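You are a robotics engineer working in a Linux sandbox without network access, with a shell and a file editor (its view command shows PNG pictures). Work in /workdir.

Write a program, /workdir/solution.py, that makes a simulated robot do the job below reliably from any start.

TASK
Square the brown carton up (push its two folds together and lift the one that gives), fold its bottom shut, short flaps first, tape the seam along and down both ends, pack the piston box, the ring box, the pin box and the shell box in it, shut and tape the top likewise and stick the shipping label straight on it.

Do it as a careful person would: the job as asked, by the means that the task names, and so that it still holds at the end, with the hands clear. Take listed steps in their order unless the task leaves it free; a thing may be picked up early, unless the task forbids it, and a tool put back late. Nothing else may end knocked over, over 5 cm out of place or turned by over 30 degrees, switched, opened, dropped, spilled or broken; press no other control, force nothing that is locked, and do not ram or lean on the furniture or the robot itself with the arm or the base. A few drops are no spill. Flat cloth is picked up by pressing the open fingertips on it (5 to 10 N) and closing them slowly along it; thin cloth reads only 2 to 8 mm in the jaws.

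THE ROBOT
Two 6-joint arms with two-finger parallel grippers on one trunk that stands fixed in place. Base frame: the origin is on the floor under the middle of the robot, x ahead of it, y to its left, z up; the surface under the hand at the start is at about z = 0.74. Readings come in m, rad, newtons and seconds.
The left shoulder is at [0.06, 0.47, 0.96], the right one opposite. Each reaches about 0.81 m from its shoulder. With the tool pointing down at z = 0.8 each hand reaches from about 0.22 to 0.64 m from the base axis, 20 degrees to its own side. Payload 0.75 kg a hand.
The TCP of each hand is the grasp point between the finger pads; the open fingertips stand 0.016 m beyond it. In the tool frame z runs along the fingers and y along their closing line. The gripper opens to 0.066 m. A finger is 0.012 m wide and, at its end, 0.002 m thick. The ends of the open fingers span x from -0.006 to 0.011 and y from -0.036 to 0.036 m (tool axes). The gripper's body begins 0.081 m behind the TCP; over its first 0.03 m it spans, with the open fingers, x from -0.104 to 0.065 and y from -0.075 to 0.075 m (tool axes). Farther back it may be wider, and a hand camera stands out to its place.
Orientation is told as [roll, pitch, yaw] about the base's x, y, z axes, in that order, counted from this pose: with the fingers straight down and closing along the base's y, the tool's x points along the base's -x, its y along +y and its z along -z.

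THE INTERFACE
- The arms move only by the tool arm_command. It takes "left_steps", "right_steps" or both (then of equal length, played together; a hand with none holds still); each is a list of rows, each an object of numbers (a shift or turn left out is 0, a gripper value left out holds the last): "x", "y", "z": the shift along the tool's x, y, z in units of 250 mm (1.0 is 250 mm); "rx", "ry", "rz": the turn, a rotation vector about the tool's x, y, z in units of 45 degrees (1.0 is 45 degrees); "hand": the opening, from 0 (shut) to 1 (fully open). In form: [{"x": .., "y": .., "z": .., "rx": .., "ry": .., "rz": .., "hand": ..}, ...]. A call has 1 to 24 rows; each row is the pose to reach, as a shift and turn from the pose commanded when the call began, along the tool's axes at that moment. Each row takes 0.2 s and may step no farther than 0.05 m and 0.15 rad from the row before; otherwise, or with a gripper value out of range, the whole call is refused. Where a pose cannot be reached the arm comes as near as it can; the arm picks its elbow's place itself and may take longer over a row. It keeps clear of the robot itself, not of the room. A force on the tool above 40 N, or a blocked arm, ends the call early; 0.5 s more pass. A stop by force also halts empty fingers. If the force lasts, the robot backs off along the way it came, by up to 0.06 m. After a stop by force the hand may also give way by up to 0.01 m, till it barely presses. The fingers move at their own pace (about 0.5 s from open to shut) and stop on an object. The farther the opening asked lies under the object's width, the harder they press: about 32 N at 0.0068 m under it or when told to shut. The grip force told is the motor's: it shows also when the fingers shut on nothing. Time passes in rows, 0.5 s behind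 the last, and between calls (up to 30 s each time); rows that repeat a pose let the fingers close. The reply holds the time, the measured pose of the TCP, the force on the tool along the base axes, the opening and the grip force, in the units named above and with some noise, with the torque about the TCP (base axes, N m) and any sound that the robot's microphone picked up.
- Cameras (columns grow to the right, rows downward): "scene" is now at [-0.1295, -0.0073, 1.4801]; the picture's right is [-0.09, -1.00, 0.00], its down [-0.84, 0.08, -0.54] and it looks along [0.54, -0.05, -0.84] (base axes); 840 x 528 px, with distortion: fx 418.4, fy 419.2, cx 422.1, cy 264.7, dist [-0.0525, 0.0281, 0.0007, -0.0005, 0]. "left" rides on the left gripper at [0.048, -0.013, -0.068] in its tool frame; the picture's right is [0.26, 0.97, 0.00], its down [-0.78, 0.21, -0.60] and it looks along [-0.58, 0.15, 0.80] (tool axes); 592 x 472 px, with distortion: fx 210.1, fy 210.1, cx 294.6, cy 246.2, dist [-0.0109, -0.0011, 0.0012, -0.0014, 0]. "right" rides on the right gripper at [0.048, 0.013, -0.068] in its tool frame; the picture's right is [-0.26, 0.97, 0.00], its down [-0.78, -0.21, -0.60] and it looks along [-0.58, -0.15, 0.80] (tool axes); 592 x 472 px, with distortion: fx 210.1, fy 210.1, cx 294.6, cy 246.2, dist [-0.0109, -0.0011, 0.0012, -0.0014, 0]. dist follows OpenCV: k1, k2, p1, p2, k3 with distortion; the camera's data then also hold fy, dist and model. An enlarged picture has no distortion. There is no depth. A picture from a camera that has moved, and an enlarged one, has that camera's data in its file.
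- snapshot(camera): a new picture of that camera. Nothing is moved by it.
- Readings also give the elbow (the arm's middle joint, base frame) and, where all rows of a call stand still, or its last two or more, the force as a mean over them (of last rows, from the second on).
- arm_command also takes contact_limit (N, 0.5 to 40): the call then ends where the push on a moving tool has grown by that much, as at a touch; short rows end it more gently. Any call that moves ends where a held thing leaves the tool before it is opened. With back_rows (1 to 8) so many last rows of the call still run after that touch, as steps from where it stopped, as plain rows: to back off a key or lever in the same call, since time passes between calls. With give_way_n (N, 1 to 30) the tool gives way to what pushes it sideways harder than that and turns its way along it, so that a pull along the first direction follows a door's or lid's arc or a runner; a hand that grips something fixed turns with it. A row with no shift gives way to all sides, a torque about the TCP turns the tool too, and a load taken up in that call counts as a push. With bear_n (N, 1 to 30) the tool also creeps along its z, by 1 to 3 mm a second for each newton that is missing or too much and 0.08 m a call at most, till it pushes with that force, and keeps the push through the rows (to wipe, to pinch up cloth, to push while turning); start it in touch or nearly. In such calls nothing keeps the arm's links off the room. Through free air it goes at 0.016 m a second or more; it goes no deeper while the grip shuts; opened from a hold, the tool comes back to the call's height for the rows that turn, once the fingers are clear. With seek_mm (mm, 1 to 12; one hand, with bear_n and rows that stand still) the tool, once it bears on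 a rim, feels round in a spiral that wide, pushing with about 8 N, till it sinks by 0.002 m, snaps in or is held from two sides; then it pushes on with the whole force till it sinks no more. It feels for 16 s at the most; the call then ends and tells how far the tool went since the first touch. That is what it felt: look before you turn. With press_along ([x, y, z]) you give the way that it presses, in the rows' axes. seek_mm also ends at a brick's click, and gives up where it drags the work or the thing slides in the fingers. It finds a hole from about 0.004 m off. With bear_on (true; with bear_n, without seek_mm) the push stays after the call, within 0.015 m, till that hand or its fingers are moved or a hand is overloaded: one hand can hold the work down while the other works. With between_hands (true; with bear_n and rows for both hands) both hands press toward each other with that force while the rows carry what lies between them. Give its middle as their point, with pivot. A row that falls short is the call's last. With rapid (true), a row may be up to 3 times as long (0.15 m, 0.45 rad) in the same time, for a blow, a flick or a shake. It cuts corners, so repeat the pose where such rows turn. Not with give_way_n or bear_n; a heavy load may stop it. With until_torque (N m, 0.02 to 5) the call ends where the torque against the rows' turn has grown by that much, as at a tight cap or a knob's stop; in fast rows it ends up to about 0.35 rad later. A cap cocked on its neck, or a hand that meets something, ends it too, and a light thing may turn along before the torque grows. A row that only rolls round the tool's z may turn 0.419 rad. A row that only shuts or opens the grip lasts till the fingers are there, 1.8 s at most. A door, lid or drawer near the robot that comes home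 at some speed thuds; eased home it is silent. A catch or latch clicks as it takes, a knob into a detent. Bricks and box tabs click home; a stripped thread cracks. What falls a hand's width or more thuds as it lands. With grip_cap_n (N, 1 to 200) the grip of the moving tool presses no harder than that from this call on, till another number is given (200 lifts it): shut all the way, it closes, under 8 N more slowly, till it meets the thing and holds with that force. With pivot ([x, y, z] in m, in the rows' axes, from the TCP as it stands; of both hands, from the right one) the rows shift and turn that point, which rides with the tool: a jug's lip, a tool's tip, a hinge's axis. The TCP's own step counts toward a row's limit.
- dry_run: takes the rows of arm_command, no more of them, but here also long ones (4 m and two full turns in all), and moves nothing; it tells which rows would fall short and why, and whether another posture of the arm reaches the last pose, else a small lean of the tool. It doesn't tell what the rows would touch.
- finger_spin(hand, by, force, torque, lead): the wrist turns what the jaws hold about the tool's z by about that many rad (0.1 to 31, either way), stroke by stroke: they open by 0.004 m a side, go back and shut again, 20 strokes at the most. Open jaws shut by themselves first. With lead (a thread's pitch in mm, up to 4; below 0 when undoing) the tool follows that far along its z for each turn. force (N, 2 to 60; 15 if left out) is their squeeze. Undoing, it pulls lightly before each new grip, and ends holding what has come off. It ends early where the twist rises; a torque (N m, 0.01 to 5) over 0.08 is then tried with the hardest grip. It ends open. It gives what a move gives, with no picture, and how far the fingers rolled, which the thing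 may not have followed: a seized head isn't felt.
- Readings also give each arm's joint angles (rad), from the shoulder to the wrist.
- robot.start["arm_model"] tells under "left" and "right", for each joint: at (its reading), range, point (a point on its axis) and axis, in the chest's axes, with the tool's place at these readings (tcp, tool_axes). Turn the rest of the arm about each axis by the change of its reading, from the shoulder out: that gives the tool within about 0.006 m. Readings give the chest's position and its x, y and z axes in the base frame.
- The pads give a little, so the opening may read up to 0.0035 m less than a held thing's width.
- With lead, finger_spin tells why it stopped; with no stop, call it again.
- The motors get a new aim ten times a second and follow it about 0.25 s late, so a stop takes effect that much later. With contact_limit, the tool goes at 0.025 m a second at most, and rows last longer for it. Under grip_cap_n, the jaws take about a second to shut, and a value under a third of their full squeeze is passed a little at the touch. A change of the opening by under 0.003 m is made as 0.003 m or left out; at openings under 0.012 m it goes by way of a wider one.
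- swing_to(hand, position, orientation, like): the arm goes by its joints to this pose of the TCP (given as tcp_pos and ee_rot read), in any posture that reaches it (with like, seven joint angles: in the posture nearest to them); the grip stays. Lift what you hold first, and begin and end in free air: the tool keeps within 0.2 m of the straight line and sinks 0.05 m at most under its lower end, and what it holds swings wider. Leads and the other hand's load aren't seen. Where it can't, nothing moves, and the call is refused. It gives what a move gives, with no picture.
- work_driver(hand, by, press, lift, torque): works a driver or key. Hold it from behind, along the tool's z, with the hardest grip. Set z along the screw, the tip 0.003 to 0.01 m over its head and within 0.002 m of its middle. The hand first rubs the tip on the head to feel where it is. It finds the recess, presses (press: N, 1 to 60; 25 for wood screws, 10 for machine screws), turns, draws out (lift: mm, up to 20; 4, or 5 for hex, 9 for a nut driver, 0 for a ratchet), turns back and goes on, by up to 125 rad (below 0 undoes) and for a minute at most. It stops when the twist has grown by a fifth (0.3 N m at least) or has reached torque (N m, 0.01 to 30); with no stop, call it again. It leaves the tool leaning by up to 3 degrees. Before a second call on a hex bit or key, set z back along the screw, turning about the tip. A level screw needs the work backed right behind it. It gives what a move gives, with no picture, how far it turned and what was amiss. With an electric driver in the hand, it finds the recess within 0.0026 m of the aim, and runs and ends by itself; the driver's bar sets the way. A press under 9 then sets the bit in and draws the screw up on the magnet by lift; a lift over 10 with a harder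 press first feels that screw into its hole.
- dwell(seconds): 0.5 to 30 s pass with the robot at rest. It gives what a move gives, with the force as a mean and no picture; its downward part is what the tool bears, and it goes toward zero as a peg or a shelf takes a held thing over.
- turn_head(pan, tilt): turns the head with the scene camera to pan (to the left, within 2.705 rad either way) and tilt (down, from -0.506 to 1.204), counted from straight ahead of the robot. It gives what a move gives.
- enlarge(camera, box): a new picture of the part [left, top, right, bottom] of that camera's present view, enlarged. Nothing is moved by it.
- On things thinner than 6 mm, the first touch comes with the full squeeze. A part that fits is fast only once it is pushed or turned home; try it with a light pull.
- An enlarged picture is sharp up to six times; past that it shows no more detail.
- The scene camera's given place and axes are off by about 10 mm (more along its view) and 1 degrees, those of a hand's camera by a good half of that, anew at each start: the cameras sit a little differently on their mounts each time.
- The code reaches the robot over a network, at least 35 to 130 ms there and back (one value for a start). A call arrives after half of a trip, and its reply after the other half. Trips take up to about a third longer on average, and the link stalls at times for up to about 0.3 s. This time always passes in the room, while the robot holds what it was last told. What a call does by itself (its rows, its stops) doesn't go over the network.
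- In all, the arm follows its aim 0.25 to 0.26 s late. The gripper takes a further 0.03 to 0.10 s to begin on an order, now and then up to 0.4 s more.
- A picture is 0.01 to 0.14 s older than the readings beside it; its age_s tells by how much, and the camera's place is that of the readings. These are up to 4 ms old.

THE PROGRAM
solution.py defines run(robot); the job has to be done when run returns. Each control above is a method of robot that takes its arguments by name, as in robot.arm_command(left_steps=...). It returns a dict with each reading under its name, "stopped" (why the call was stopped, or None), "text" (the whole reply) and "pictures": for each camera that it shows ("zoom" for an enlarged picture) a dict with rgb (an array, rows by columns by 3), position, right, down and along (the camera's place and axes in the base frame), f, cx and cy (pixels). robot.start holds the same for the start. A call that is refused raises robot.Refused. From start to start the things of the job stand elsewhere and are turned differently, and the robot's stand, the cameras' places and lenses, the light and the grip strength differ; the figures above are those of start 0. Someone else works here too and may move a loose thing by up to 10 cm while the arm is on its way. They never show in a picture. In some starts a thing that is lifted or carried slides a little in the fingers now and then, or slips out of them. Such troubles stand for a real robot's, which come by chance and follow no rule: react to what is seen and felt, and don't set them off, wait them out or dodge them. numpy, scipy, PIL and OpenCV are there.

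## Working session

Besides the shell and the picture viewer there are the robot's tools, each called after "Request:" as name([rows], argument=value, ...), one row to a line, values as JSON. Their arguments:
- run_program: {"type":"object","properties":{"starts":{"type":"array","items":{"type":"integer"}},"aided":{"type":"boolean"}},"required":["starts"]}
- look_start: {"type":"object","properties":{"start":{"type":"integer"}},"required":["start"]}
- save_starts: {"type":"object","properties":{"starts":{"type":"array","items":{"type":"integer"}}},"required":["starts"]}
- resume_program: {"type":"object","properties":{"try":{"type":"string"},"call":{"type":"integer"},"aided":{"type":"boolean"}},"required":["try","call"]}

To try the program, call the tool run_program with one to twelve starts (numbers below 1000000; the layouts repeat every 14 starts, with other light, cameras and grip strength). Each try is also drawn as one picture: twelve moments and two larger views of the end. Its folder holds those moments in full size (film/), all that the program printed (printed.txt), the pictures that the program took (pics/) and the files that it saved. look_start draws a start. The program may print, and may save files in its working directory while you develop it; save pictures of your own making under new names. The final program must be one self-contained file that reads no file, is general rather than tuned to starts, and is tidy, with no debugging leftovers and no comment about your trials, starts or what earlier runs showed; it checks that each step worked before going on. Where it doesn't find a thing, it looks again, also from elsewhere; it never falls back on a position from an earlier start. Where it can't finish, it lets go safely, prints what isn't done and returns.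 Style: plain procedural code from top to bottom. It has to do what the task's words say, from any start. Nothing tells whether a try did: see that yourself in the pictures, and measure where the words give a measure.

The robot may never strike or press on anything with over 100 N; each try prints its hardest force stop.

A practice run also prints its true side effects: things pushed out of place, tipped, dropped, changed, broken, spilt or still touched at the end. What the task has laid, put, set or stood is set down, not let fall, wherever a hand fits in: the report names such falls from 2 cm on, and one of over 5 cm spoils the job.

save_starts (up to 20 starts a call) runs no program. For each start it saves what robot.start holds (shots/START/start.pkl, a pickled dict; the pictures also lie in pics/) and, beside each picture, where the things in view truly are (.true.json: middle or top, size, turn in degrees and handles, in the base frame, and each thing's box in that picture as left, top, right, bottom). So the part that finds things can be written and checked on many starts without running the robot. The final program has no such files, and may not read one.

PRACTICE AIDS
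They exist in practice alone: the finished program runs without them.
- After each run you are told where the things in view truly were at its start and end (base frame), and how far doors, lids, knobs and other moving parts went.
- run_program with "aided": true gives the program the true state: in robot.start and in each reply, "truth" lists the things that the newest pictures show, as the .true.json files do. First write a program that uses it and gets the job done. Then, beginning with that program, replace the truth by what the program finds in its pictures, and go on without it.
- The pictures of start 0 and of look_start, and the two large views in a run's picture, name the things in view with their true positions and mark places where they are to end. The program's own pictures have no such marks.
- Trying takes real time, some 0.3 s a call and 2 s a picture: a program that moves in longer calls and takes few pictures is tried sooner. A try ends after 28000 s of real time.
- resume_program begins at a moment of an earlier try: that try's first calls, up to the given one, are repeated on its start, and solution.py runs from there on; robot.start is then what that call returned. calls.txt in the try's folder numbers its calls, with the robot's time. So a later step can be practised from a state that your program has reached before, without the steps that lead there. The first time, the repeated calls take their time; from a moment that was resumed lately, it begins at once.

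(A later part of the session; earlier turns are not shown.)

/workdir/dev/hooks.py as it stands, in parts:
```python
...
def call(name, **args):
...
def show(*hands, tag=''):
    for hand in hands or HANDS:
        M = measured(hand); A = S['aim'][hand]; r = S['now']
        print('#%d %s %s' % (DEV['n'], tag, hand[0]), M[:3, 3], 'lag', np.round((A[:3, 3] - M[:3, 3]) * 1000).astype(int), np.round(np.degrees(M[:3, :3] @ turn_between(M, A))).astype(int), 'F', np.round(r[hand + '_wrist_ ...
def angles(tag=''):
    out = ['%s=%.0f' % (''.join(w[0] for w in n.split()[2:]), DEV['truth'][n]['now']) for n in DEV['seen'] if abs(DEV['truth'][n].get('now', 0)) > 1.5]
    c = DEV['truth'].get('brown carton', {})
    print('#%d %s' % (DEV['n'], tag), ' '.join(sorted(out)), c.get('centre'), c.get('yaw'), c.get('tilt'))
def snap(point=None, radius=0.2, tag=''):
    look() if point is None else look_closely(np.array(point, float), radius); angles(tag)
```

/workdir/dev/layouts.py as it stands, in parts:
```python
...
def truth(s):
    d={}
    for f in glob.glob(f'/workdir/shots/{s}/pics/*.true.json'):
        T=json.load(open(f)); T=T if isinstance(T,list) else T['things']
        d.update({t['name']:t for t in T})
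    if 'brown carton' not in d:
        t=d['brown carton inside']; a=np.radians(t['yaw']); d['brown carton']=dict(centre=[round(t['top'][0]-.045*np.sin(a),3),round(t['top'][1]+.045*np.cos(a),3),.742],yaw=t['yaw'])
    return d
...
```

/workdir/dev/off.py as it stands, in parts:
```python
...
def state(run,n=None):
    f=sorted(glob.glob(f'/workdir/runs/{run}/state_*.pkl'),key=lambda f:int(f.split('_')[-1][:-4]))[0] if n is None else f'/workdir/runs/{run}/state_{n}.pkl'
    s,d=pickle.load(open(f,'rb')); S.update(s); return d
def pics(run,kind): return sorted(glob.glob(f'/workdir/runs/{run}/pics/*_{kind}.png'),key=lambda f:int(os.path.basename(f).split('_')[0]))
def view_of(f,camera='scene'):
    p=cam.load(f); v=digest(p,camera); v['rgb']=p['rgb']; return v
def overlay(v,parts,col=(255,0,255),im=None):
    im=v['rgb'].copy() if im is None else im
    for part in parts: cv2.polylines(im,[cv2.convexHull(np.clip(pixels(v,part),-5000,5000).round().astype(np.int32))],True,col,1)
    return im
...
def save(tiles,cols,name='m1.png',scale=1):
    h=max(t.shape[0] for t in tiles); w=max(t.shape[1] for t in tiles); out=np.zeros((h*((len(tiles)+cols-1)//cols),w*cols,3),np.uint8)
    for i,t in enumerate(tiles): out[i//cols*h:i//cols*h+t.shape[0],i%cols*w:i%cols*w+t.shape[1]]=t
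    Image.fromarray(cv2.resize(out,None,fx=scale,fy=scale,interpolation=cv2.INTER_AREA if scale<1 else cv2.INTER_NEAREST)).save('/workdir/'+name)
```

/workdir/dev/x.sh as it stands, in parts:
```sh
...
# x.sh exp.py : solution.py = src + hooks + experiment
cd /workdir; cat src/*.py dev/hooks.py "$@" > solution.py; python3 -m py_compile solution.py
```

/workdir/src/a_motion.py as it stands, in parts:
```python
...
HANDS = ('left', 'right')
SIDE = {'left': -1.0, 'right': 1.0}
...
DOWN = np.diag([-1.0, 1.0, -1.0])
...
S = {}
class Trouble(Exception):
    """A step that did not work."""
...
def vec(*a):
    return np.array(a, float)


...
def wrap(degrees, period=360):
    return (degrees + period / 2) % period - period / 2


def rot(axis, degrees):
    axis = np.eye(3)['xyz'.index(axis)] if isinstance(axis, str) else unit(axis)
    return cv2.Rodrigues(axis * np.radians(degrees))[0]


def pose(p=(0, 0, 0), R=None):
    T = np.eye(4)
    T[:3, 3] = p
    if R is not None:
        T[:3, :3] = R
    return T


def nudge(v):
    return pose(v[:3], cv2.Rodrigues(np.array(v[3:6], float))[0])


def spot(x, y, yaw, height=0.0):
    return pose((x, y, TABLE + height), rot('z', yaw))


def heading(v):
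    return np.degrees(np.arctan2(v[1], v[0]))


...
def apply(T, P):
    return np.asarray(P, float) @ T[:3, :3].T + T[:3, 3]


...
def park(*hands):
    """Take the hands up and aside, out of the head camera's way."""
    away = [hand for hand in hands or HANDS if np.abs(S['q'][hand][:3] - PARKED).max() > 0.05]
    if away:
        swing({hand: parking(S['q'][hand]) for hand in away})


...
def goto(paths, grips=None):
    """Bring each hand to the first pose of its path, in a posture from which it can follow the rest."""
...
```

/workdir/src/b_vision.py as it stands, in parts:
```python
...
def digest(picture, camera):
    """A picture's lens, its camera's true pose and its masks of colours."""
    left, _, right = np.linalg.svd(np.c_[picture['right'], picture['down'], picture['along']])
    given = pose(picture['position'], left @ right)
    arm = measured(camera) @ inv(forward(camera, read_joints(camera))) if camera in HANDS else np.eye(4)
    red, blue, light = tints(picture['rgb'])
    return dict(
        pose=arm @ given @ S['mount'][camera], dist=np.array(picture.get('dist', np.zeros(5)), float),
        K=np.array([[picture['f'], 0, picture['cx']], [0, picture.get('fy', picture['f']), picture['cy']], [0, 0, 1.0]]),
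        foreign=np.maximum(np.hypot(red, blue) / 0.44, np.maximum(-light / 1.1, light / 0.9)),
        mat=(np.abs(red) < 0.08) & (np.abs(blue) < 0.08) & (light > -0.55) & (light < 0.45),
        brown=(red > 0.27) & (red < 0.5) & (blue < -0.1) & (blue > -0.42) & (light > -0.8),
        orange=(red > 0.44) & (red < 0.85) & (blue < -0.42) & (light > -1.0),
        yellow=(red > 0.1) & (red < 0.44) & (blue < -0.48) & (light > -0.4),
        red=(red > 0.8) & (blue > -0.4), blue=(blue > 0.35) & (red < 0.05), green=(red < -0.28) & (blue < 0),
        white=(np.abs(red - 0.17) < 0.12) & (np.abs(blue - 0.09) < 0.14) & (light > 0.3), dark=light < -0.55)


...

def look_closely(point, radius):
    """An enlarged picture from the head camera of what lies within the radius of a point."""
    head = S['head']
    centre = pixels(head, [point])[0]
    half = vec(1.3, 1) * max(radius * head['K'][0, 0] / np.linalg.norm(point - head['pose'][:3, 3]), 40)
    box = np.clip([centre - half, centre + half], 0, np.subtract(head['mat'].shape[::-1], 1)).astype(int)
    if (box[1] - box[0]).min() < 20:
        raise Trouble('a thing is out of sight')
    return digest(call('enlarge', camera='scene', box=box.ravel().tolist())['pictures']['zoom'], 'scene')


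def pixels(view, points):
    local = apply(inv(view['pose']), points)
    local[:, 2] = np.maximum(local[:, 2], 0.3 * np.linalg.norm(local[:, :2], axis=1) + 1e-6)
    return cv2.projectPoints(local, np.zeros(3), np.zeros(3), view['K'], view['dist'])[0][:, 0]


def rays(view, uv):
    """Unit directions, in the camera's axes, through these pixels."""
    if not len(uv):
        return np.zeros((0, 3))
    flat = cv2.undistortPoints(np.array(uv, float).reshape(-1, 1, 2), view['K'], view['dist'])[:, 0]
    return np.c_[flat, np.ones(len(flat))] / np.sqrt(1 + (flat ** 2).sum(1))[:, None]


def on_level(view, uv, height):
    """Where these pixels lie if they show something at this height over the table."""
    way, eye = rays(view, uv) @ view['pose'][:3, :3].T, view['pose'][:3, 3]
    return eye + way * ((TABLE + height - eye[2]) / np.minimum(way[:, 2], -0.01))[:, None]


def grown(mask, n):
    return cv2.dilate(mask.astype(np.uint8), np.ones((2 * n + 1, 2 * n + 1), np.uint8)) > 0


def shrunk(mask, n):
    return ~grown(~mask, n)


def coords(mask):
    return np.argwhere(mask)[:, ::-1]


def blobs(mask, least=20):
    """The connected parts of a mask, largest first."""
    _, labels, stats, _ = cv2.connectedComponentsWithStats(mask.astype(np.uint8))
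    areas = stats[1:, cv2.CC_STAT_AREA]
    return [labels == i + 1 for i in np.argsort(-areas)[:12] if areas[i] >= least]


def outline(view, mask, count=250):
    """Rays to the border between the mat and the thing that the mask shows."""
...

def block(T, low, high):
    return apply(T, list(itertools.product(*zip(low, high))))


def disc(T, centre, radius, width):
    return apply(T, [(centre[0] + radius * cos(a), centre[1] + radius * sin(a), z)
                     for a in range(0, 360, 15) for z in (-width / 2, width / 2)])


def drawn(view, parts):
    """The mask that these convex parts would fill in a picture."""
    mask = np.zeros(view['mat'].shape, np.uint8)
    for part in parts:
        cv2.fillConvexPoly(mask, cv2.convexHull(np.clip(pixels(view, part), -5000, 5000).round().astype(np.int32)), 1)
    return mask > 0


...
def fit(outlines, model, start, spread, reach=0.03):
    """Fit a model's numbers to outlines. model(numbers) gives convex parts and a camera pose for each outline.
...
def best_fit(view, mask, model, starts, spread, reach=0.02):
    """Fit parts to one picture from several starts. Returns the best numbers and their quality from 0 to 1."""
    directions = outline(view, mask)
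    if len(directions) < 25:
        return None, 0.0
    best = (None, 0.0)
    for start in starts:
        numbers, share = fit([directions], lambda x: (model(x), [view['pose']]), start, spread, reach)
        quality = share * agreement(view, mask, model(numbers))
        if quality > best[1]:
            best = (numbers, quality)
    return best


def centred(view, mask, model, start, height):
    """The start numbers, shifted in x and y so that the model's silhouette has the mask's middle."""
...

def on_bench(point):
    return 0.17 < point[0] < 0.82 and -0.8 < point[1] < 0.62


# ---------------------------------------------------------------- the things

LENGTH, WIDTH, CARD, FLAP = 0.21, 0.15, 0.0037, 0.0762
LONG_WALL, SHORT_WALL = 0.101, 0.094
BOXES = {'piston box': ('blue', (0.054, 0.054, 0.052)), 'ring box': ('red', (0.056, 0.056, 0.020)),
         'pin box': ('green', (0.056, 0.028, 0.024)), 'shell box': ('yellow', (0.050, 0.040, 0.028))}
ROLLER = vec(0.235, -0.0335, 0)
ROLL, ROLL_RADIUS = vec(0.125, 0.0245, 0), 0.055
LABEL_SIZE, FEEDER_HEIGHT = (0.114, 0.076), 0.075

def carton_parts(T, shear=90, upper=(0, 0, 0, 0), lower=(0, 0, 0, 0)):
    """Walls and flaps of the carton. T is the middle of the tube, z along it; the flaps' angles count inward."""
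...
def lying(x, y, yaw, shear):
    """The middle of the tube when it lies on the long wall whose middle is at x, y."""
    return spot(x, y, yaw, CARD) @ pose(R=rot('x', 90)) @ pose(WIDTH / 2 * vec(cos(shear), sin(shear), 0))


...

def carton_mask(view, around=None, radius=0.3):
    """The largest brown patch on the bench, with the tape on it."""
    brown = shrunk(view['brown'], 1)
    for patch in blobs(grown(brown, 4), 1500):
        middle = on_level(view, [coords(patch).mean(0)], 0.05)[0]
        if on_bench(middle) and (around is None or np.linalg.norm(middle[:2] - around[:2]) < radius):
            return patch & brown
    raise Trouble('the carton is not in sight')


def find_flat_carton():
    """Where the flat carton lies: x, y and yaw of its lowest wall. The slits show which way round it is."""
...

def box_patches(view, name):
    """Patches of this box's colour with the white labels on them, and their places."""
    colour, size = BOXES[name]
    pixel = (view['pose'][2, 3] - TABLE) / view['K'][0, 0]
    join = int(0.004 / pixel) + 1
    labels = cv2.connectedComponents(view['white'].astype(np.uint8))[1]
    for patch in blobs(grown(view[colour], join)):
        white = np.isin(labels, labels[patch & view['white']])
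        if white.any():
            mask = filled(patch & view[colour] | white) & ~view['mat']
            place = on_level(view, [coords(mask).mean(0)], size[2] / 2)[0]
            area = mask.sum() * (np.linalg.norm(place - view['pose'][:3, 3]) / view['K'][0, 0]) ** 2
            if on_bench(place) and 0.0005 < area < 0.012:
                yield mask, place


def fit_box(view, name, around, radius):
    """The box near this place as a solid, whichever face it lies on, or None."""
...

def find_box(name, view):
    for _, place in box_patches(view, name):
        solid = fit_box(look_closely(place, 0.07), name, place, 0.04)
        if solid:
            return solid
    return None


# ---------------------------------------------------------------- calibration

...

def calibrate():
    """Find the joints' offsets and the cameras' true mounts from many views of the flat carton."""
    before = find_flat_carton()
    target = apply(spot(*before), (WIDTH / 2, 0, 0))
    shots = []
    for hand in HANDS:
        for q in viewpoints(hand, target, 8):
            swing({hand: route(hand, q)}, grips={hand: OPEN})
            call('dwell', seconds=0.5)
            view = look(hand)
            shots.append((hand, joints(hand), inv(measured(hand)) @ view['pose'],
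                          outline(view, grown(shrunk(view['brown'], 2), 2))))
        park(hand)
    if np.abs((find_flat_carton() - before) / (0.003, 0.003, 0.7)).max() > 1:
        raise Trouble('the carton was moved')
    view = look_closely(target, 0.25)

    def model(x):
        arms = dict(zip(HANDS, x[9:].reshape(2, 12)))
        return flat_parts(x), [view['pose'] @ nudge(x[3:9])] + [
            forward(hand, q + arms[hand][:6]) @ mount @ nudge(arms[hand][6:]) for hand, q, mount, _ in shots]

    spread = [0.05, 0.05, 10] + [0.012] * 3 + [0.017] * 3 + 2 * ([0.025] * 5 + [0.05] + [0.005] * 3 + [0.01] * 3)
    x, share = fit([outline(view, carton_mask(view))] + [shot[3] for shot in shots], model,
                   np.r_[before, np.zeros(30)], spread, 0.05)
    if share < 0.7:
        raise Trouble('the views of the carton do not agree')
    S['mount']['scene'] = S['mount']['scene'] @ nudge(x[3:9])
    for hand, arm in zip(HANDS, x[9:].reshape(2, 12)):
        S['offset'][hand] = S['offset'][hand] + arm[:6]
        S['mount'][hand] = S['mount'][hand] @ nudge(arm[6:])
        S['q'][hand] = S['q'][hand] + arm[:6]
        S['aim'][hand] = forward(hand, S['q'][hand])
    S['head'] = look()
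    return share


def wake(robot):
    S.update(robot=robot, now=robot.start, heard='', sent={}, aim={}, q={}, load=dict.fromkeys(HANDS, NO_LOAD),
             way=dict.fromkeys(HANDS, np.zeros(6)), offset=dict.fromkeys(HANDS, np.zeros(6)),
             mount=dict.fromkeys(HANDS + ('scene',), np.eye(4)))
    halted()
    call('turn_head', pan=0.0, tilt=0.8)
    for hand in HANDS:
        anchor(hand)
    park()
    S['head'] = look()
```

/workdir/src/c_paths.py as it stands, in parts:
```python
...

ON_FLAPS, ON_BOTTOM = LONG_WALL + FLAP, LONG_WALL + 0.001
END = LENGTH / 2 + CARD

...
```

```bash
cd /workdir && python3 - <<'E'
import re
p='src/b_vision.py'; s=open(p).read()
s=s.replace("""        pose=arm @ given @ S['mount'][camera], dist""","""        camera=camera, pose=arm @ given @ S['mount'][camera], dist""")
a=s.index('def look_closely'); b=s.index('def pixels')
s=s[:a]+'''def look_closely(view, point, radius):
    """An enlarged picture, from the view's camera, of what lies within the radius of a point."""
    centre = pixels(view, [point])[0]
    half = vec(1.3, 1) * max(radius * view['K'][0, 0] / np.linalg.norm(point - view['pose'][:3, 3]), 40)
    box = np.clip([centre - half, centre + half], 0, np.subtract(view['mat'].shape[::-1], 1)).astype(int)
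    if (box[1] - box[0]).min() < 20:
        return view
    return digest(call('enlarge', camera=view['camera'], box=box.ravel().tolist())['pictures']['zoom'], view['camera'])


def search(name, finder, *args):
    """Look for a thing with the head, then with the head turned, then from above with each hand."""
    found = finder(look(), *args)
    for pan in (0.35, -0.35):
        if found is None:
            call('turn_head', pan=pan, tilt=0.9)
            found = finder(look(), *args)
            call('turn_head', pan=0.0, tilt=0.8)
    for hand in HANDS:
        if found is None:
            goto({hand: [pose((0.5, -0.2 * SIDE[hand], 1.08), rot('y', -25) @ DOWN @ rot('z', 180))]})
            found = finder(look(hand), *args)
            park(hand)
    if found is None:
        raise Trouble('the %s is not in sight' % name)
    return found


'''+s[b:]
s=s.replace('''def block(T, low, high):''','''def rim(view, mask, count=150):
    """Rays to the border of a mask, where that is not the picture's own."""
    points = coords(mask & ~shrunk(mask, 1))
    return rays(view, points[::len(points) // count + 1])


def filled(mask):
    hull = cv2.convexHull(coords(mask).astype(np.int32))
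    return cv2.fillConvexPoly(np.zeros(mask.shape, np.uint8), hull, 1) > 0


def area_of(view, mask, place):
    return mask.sum() * (np.linalg.norm(place - view['pose'][:3, 3]) / view['K'][0, 0]) ** 2


def block(T, low, high):''')
a=s.index('def on_bench'); b=s.index('# ---------------------------------------------------------------- the things')
s=s[:a]+'''def on_mat(point):
    """How far inside the border of the bench's mat a point lies."""
    return cv2.pointPolygonTest(S['mat'], (float(point[0]), float(point[1])), True)


'''+s[b:]
a=s.index('def carton_mask'); b=s.index('def box_patches')
s=s[:a]+'''def carton_mask(view):
    """The largest brown patch over the mat, or None."""
    brown = shrunk(view['brown'], 1)
    for patch in blobs(grown(brown, 4), 1500):
        middle = on_level(view, [coords(patch).mean(0)], 0.05)[0]
        if on_mat(middle) > 0 and area_of(view, patch & brown, middle) > 0.012:
            return patch & brown
    return None


def carton_view(view):
    """An enlarged picture of the carton and its mask in that, or None."""
    mask = carton_mask(view)
    if mask is not None:
        view = look_closely(view, on_level(view, [coords(mask).mean(0)], 0.05)[0], 0.24)
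        mask = carton_mask(view)
    return view, mask


def find_flat(view):
    """Where the flat carton lies: x, y and yaw of its lowest wall. The slits show which way round it is."""
    view, mask = carton_view(view)
    if mask is None:
        return None
    corners = cv2.boxPoints(cv2.minAreaRect(on_level(view, coords(mask)[::7], 0.01)[:, :2].astype(np.float32)))
    yaw = heading(max(corners[1] - corners[0], corners[2] - corners[1], key=np.linalg.norm))
    best = (0.0, None)
    for turn in (yaw, yaw + 180):
        x, quality = best_fit(view, mask, flat_parts, [centred(view, mask, flat_parts, (0, 0, wrap(turn)), 0.01)],
                              (0.05, 0.05, 10))
        if quality > 0.6:
            slits = drawn(view, [block(spot(*x), (0.042, s * 0.06, 0.012), (0.048, s * 0.12, 0.012)) for s in (-1, 1)])
            score = quality + (slits & view['dark']).sum() / max(1, slits.sum())
            if score > best[0]:
                best = (score, x)
    return best[1]


def find_lying(view):
    """Where the opened tube lies: x, y and yaw of its lowest wall, and the angle of its corners."""
    view, mask = carton_view(view)
    if mask is None:
        return None

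    def model(x):
        return carton_parts(lying(*x), x[3])

    starts = [centred(view, mask, model, (0, 0, yaw, shear), 0.05) for yaw in (-90, -60, -120) for shear in (85, 45)]
    x, quality = best_fit(view, mask, model, starts, (0.05, 0.05, 15, 25), 0.04)
    return x if quality > 0.6 else None


def find_standing(view, H, flaps, yaw):
    """The standing carton's frame, the angles of its upper flaps and how well that fits. The rest are guesses."""
    view, mask = carton_view(view)
    if mask is None:
        return None

    def model(x):
        return carton_parts(spot(*x[:3], H - LONG_WALL / 2), x[3], x[4:], [0 if H == ON_FLAPS else 90] * 4)

    starts = [centred(view, mask, model, (0, 0, yaw + turn, 90, *flaps), H / 2) for turn in (0, 30, -30, 60, -60, 90)]
    x, quality = best_fit(view, mask, model, starts, (0.05, 0.05, 15, 3, 12, 8, 12, 8), 0.03)
    return (spot(*x[:3]), x[4:], quality) if quality > 0.55 else None


'''+s[b:]
s=s.replace('''            area = mask.sum() * (np.linalg.norm(place - view['pose'][:3, 3]) / view['K'][0, 0]) ** 2
            if on_bench(place) and 0.0005 < area < 0.012:''','''            if on_mat(place) > -0.03 and 0.0005 < area_of(view, mask, place) < 0.012:''')
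a=s.index('def find_box'); b=s.index('# ---------------------------------------------------------------- calibration')
s=s[:a]+'''def find_box(view, name):
    for _, place in box_patches(view, name):
        solid = fit_box(look_closely(view, place, 0.07), name, place, 0.04)
        if solid:
            return solid
    return None


def gun_parts(G):
    return [block(G, (-0.06, -0.01, -0.015), (0.06, 0.01, 0.015)), disc(G, ROLL, ROLL_RADIUS, 0.048)]


def gun_solids(G):
    return [(G, vec(0.06, 0.01, 0.015)), (G @ pose(ROLL), vec(0.055, 0.055, 0.026)),
            (G @ pose((0.21, -0.02, 0)), vec(0.04, 0.03, 0.026))]


def gun_masks(view, around, radius):
    """The masks of the tape roll and of the handle within the radius of a point; None for what doesn't show."""
    near = np.zeros(view['mat'].shape, np.uint8)
    size = radius * view['K'][0, 0] / np.linalg.norm(around - view['pose'][:3, 3])
    cv2.circle(near, tuple(int(c) for c in pixels(view, [around])[0]), int(size), 1, -1)
    thin = int(0.004 * view['K'][0, 0] / np.linalg.norm(around - view['pose'][:3, 3])) + 1
    body = grown(shrunk((view['orange'] | view['red']) & (near > 0), 1), 2)
    rolls = [grown(patch, 2 * thin) for patch in blobs(shrunk(body, 2 * thin)) if (patch & view['orange']).any()]
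    if not rolls:
        return None, None
    roll = filled(rolls[0] & view['orange'])
    reds = blobs(view['red'] & (near > 0) & ~grown(roll, 1))
    return roll, reds[0] if reds else None


def fit_gun(views, G, spread, reach=0.02):
    """The gun's pose from its roll and handle in these pictures, starting at G; None if they don't agree."""
    rims, cameras = [], []
    for view in views:
        for mask in gun_masks(view, apply(G, (0.07, 0, 0)), 0.16):
            if mask is not None:
                rims.append(rim(view, mask))
                cameras.append(view['pose'])
    if len(rims) < 2:
        return None
    x, share = fit(rims, lambda x: (gun_parts(G @ nudge(x)), cameras), np.zeros(6), spread, reach)
    return G @ nudge(x) if share > 0.45 else None


def find_gun(view):
    """The pose of the tape gun that lies on the bench."""
    for patch in blobs(grown(shrunk(view['orange'], 1), 2), 100):
        place = on_level(view, [coords(patch).mean(0)], 0.04)[0]
        if on_mat(place) > 0 and area_of(view, patch, place) > 0.004:
            closer = look_closely(view, place, 0.19)
            roll, handle = gun_masks(closer, place, 0.21)
            if handle is not None:
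                centre, grasp = on_level(closer, [coords(roll).mean(0), coords(handle).mean(0)], GUN_HEIGHT)
                G = spot(*centre[:2], heading(centre - grasp) - heading(ROLL), GUN_HEIGHT) @ pose(-ROLL)
                return fit_gun([closer], G, LYING_SPREAD)
    return None


def label_at(view, height):
    """The pose of a white sheet of the label's size at this height, with x along it and away from the robot."""
    for patch in blobs(grown(view['white'], 1), 150):
        points = on_level(view, coords(filled(patch & view['white'])), height)[:, :2]
        centre, size, angle = cv2.minAreaRect(points.astype(np.float32))
        if on_mat(centre) > 0 and np.abs(np.subtract(sorted(size)[::-1], LABEL_SIZE)).max() < 0.014:
            return spot(*centre, wrap(angle + 90 * (size[0] < size[1]), 180), height)
    return None


def find_label(view):
    """The pose of the label on its feeder."""
    L = label_at(view, FEEDER_HEIGHT)
    return None if L is None else label_at(look_closely(view, L[:3, 3], 0.1), FEEDER_HEIGHT)


def feeder_solids(L):
    return [(L @ pose((0.026, 0, -FEEDER_HEIGHT / 2)), vec(0.06, 0.06, FEEDER_HEIGHT / 2)), (L, vec(0.057, 0.038, 0.002))]


'''+s[b:]
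s=s.replace("LONG_WALL, SHORT_WALL = 0.101, 0.094\n","LONG_WALL, SHORT_WALL = 0.101, 0.094\nON_FLAPS, ON_BOTTOM = LONG_WALL + FLAP, LONG_WALL + CARD\n")
s=s.replace("ROLL, ROLL_RADIUS = vec(0.125, 0.0245, 0), 0.055\n","ROLL, ROLL_RADIUS, GUN_HEIGHT = vec(0.125, 0.0245, 0), 0.055, 0.029\nLYING_SPREAD = (0.03, 0.03, 0.0005, 0.002, 0.002, 0.2)\n")
s=s.replace("""        if quality > best[1]:
            best = (numbers, quality)
    return best""","""        if quality > best[1]:
            best = (numbers, quality)
        if quality > 0.8:
            break
    return best""")
s=s.replace("before = find_flat_carton()","before = search('carton', find_flat)").replace("(find_flat_carton() - before)","(search('carton', find_flat) - before)")
s=s.replace("    view = look_closely(target, 0.25)\n","    view, mask = carton_view(look())\n").replace("outline(view, carton_mask(view))","outline(view, mask)")
s=s.replace("    S['head'] = look()\n    return share\n","    find_mat()\n").replace("    park()\n    S['head'] = look()","    park()\n    find_mat()")
s=s.replace("def calibrate():",'''def find_mat():
    view = look()
    points = on_level(view, coords(blobs(shrunk(view['mat'], 1))[0]), 0)
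    S['mat'] = cv2.convexHull(points[:, :2].astype(np.float32))


def calibrate():''')
s=s.replace("mount=dict.fromkeys(HANDS + ('scene',), np.eye(4)))","mount=dict.fromkeys(HANDS + ('scene',), np.eye(4)), things={})")
open(p,'w').write(s)
p='src/c_paths.py'; s=open(p).read()
s=s.replace("ON_FLAPS, ON_BOTTOM = LONG_WALL + FLAP, LONG_WALL + 0.001\n","")
open(p,'w').write(s)
p='dev/hooks.py'; s=open(p).read()
s=s.replace("look() if point is None else look_closely(np.array(point, float), radius); angles(tag)","look() if point is None else look_closely(S.get('head') or look(), np.array(point, float), radius); angles(tag)")
open(p,'w').write(s)
E
grep -n "def filled" src/*.py; grep -h "brown carton left wall\|'brown carton'" -r runs/033_start6/printed.txt | head -3; tail -5 runs/033_start6/printed.txt | cut -c1-250
cat > /tmp/t.py <<'E'
exec(open('/workdir/dev/off.py').read())
import layouts
S['mount']={'scene':np.eye(4)}
def look_closely(view,p,r): return view
tiles=[]
for s in range(14):
    v=view_of(f'/workdir/shots/{s}/pics/000_scene.png'); T=layouts.truth(s)
    look=lambda c='scene':v; find_mat()
    G=find_gun(v); L=find_label(v); F=find_flat(v)
    print(s,'gun',None if G is None else (G[:2,3],round(heading(G[:3,0]))),'label',None if L is None else (L[:2,3],round(heading(L[:3,0])-90)),T['shipping label']['centre'][:2],T['shipping label']['yaw'],'flat',F)
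for run in ('036_start11','036_start3','036_start5','036_start6'):
    d=state(run); v=view_of(pics(run,'scene')[-1]); look=lambda c='scene':v; find_mat()
    z=[view_of(f) for f in pics(run,'zoom')[-2:]]
    look_closely=lambda view,p,r: z[0]; G=find_gun(v); look_closely=lambda view,p,r: z[1]; L=find_label(v)
    print(run,G[:3,3],heading(G[:3,0]),L[:3,3],heading(L[:3,0])-90)
    r,h=gun_masks(z[0],apply(G,(.07,0,0)),.16); im=z[0]['rgb'].copy(); im[r&~shrunk(r,1)]=255; im[h&~shrunk(h,1)]=255
    tiles.append(overlay(z[0],gun_parts(G),im=im))
save(tiles,4,scale=.5)
E
python3 /tmp/t.py
```

```text
src/b_vision.py:120:def filled(mask):
  #231 left hand out of reach, approached as far as the arm can: row 1 (row 1: the arm would meet the robot's body; short by 0.007 m and 0.0 rad)
#232  bbf=90.2 btf=-1.3 bw=92.6 fbf=90.4 lbf=95.4 lw=87.4 rbf=93.2 rw=87.4 [0.416, -0.024, 0.808] -47.0 73
  #234 heard: thud
#235   [0.583, 0.103, 0.792] -51.0 90
MARK 235  t=335
0 gun (array([ 0.405, -0.547]), 11) label (array([ 0.741, -0.401]), -69) [0.722, -0.371] -67.0 flat [   0.452   -0.032 -108.988]
1 gun (array([ 0.341, -0.468]), 14) label None [0.625, -0.335] -85.0 flat [  0.423  -0.008 -74.951]
2 gun (array([ 0.385, -0.507]), 7) label None [0.696, -0.315] -117.0 flat [  0.445  -0.053 -87.253]
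3 gun None label (array([ 0.598, -0.507]), -113) [0.586, -0.512] -116.0 flat [   0.336   -0.145 -104.111]
4 gun (array([ 0.35 , -0.571]), 7) label (array([ 0.719, -0.374]), -109) [0.711, -0.368] -115.0 flat [  0.432  -0.099 -78.134]
5 gun None label (array([ 0.669, -0.436]), -103) [0.649, -0.426] -104.0 flat [ 0.359 -0.129 -2.887]
6 gun None label (array([ 0.607, -0.308]), -89) [0.615, -0.31] -90.0 flat [  0.405   0.032 -89.469]
7 gun (array([ 0.367, -0.478]), 8) label None [0.714, -0.285] -88.0 flat None
8 gun None label (array([ 0.597, -0.348]), -107) [0.611, -0.372] -108.0 flat [ 0.424 -0.237 98.138]
9 gun (array([ 0.331, -0.424]), 10) label None [0.717, -0.242] -63.0 flat None
10 gun None label None [0.639, -0.248] -109.0 flat [  0.426   0.035 -71.494]
11 gun None label (array([ 0.673, -0.226]), -92) [0.686, -0.21] -91.0 flat [ 0.442 -0.018 97.812]
12 gun None label None [0.672, -0.2] -76.0 flat [  0.454   0.118 -72.106]
13 gun (array([ 0.339, -0.41 ]), 14) label (array([ 0.601, -0.246]), -89) [0.615, -0.26] -90.0 flat [  0.398   0.095 -89.558]
036_start11 [ 0.399 -0.369  0.769] 10.983068269226726 [ 0.688 -0.209  0.815] -90.6964340209961
036_start3 [ 0.256 -0.664  0.769] 11.64945943128657 [ 0.593 -0.507  0.815] -115.3199462890625
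036_start5 [ 0.356 -0.57   0.769] 10.779853796679292 [ 0.659 -0.423  0.815] -103.71747589111328
036_start6 [ 0.344 -0.469  0.769] 10.67127093842214 [ 0.612 -0.314  0.815] -91.17742919921875
```

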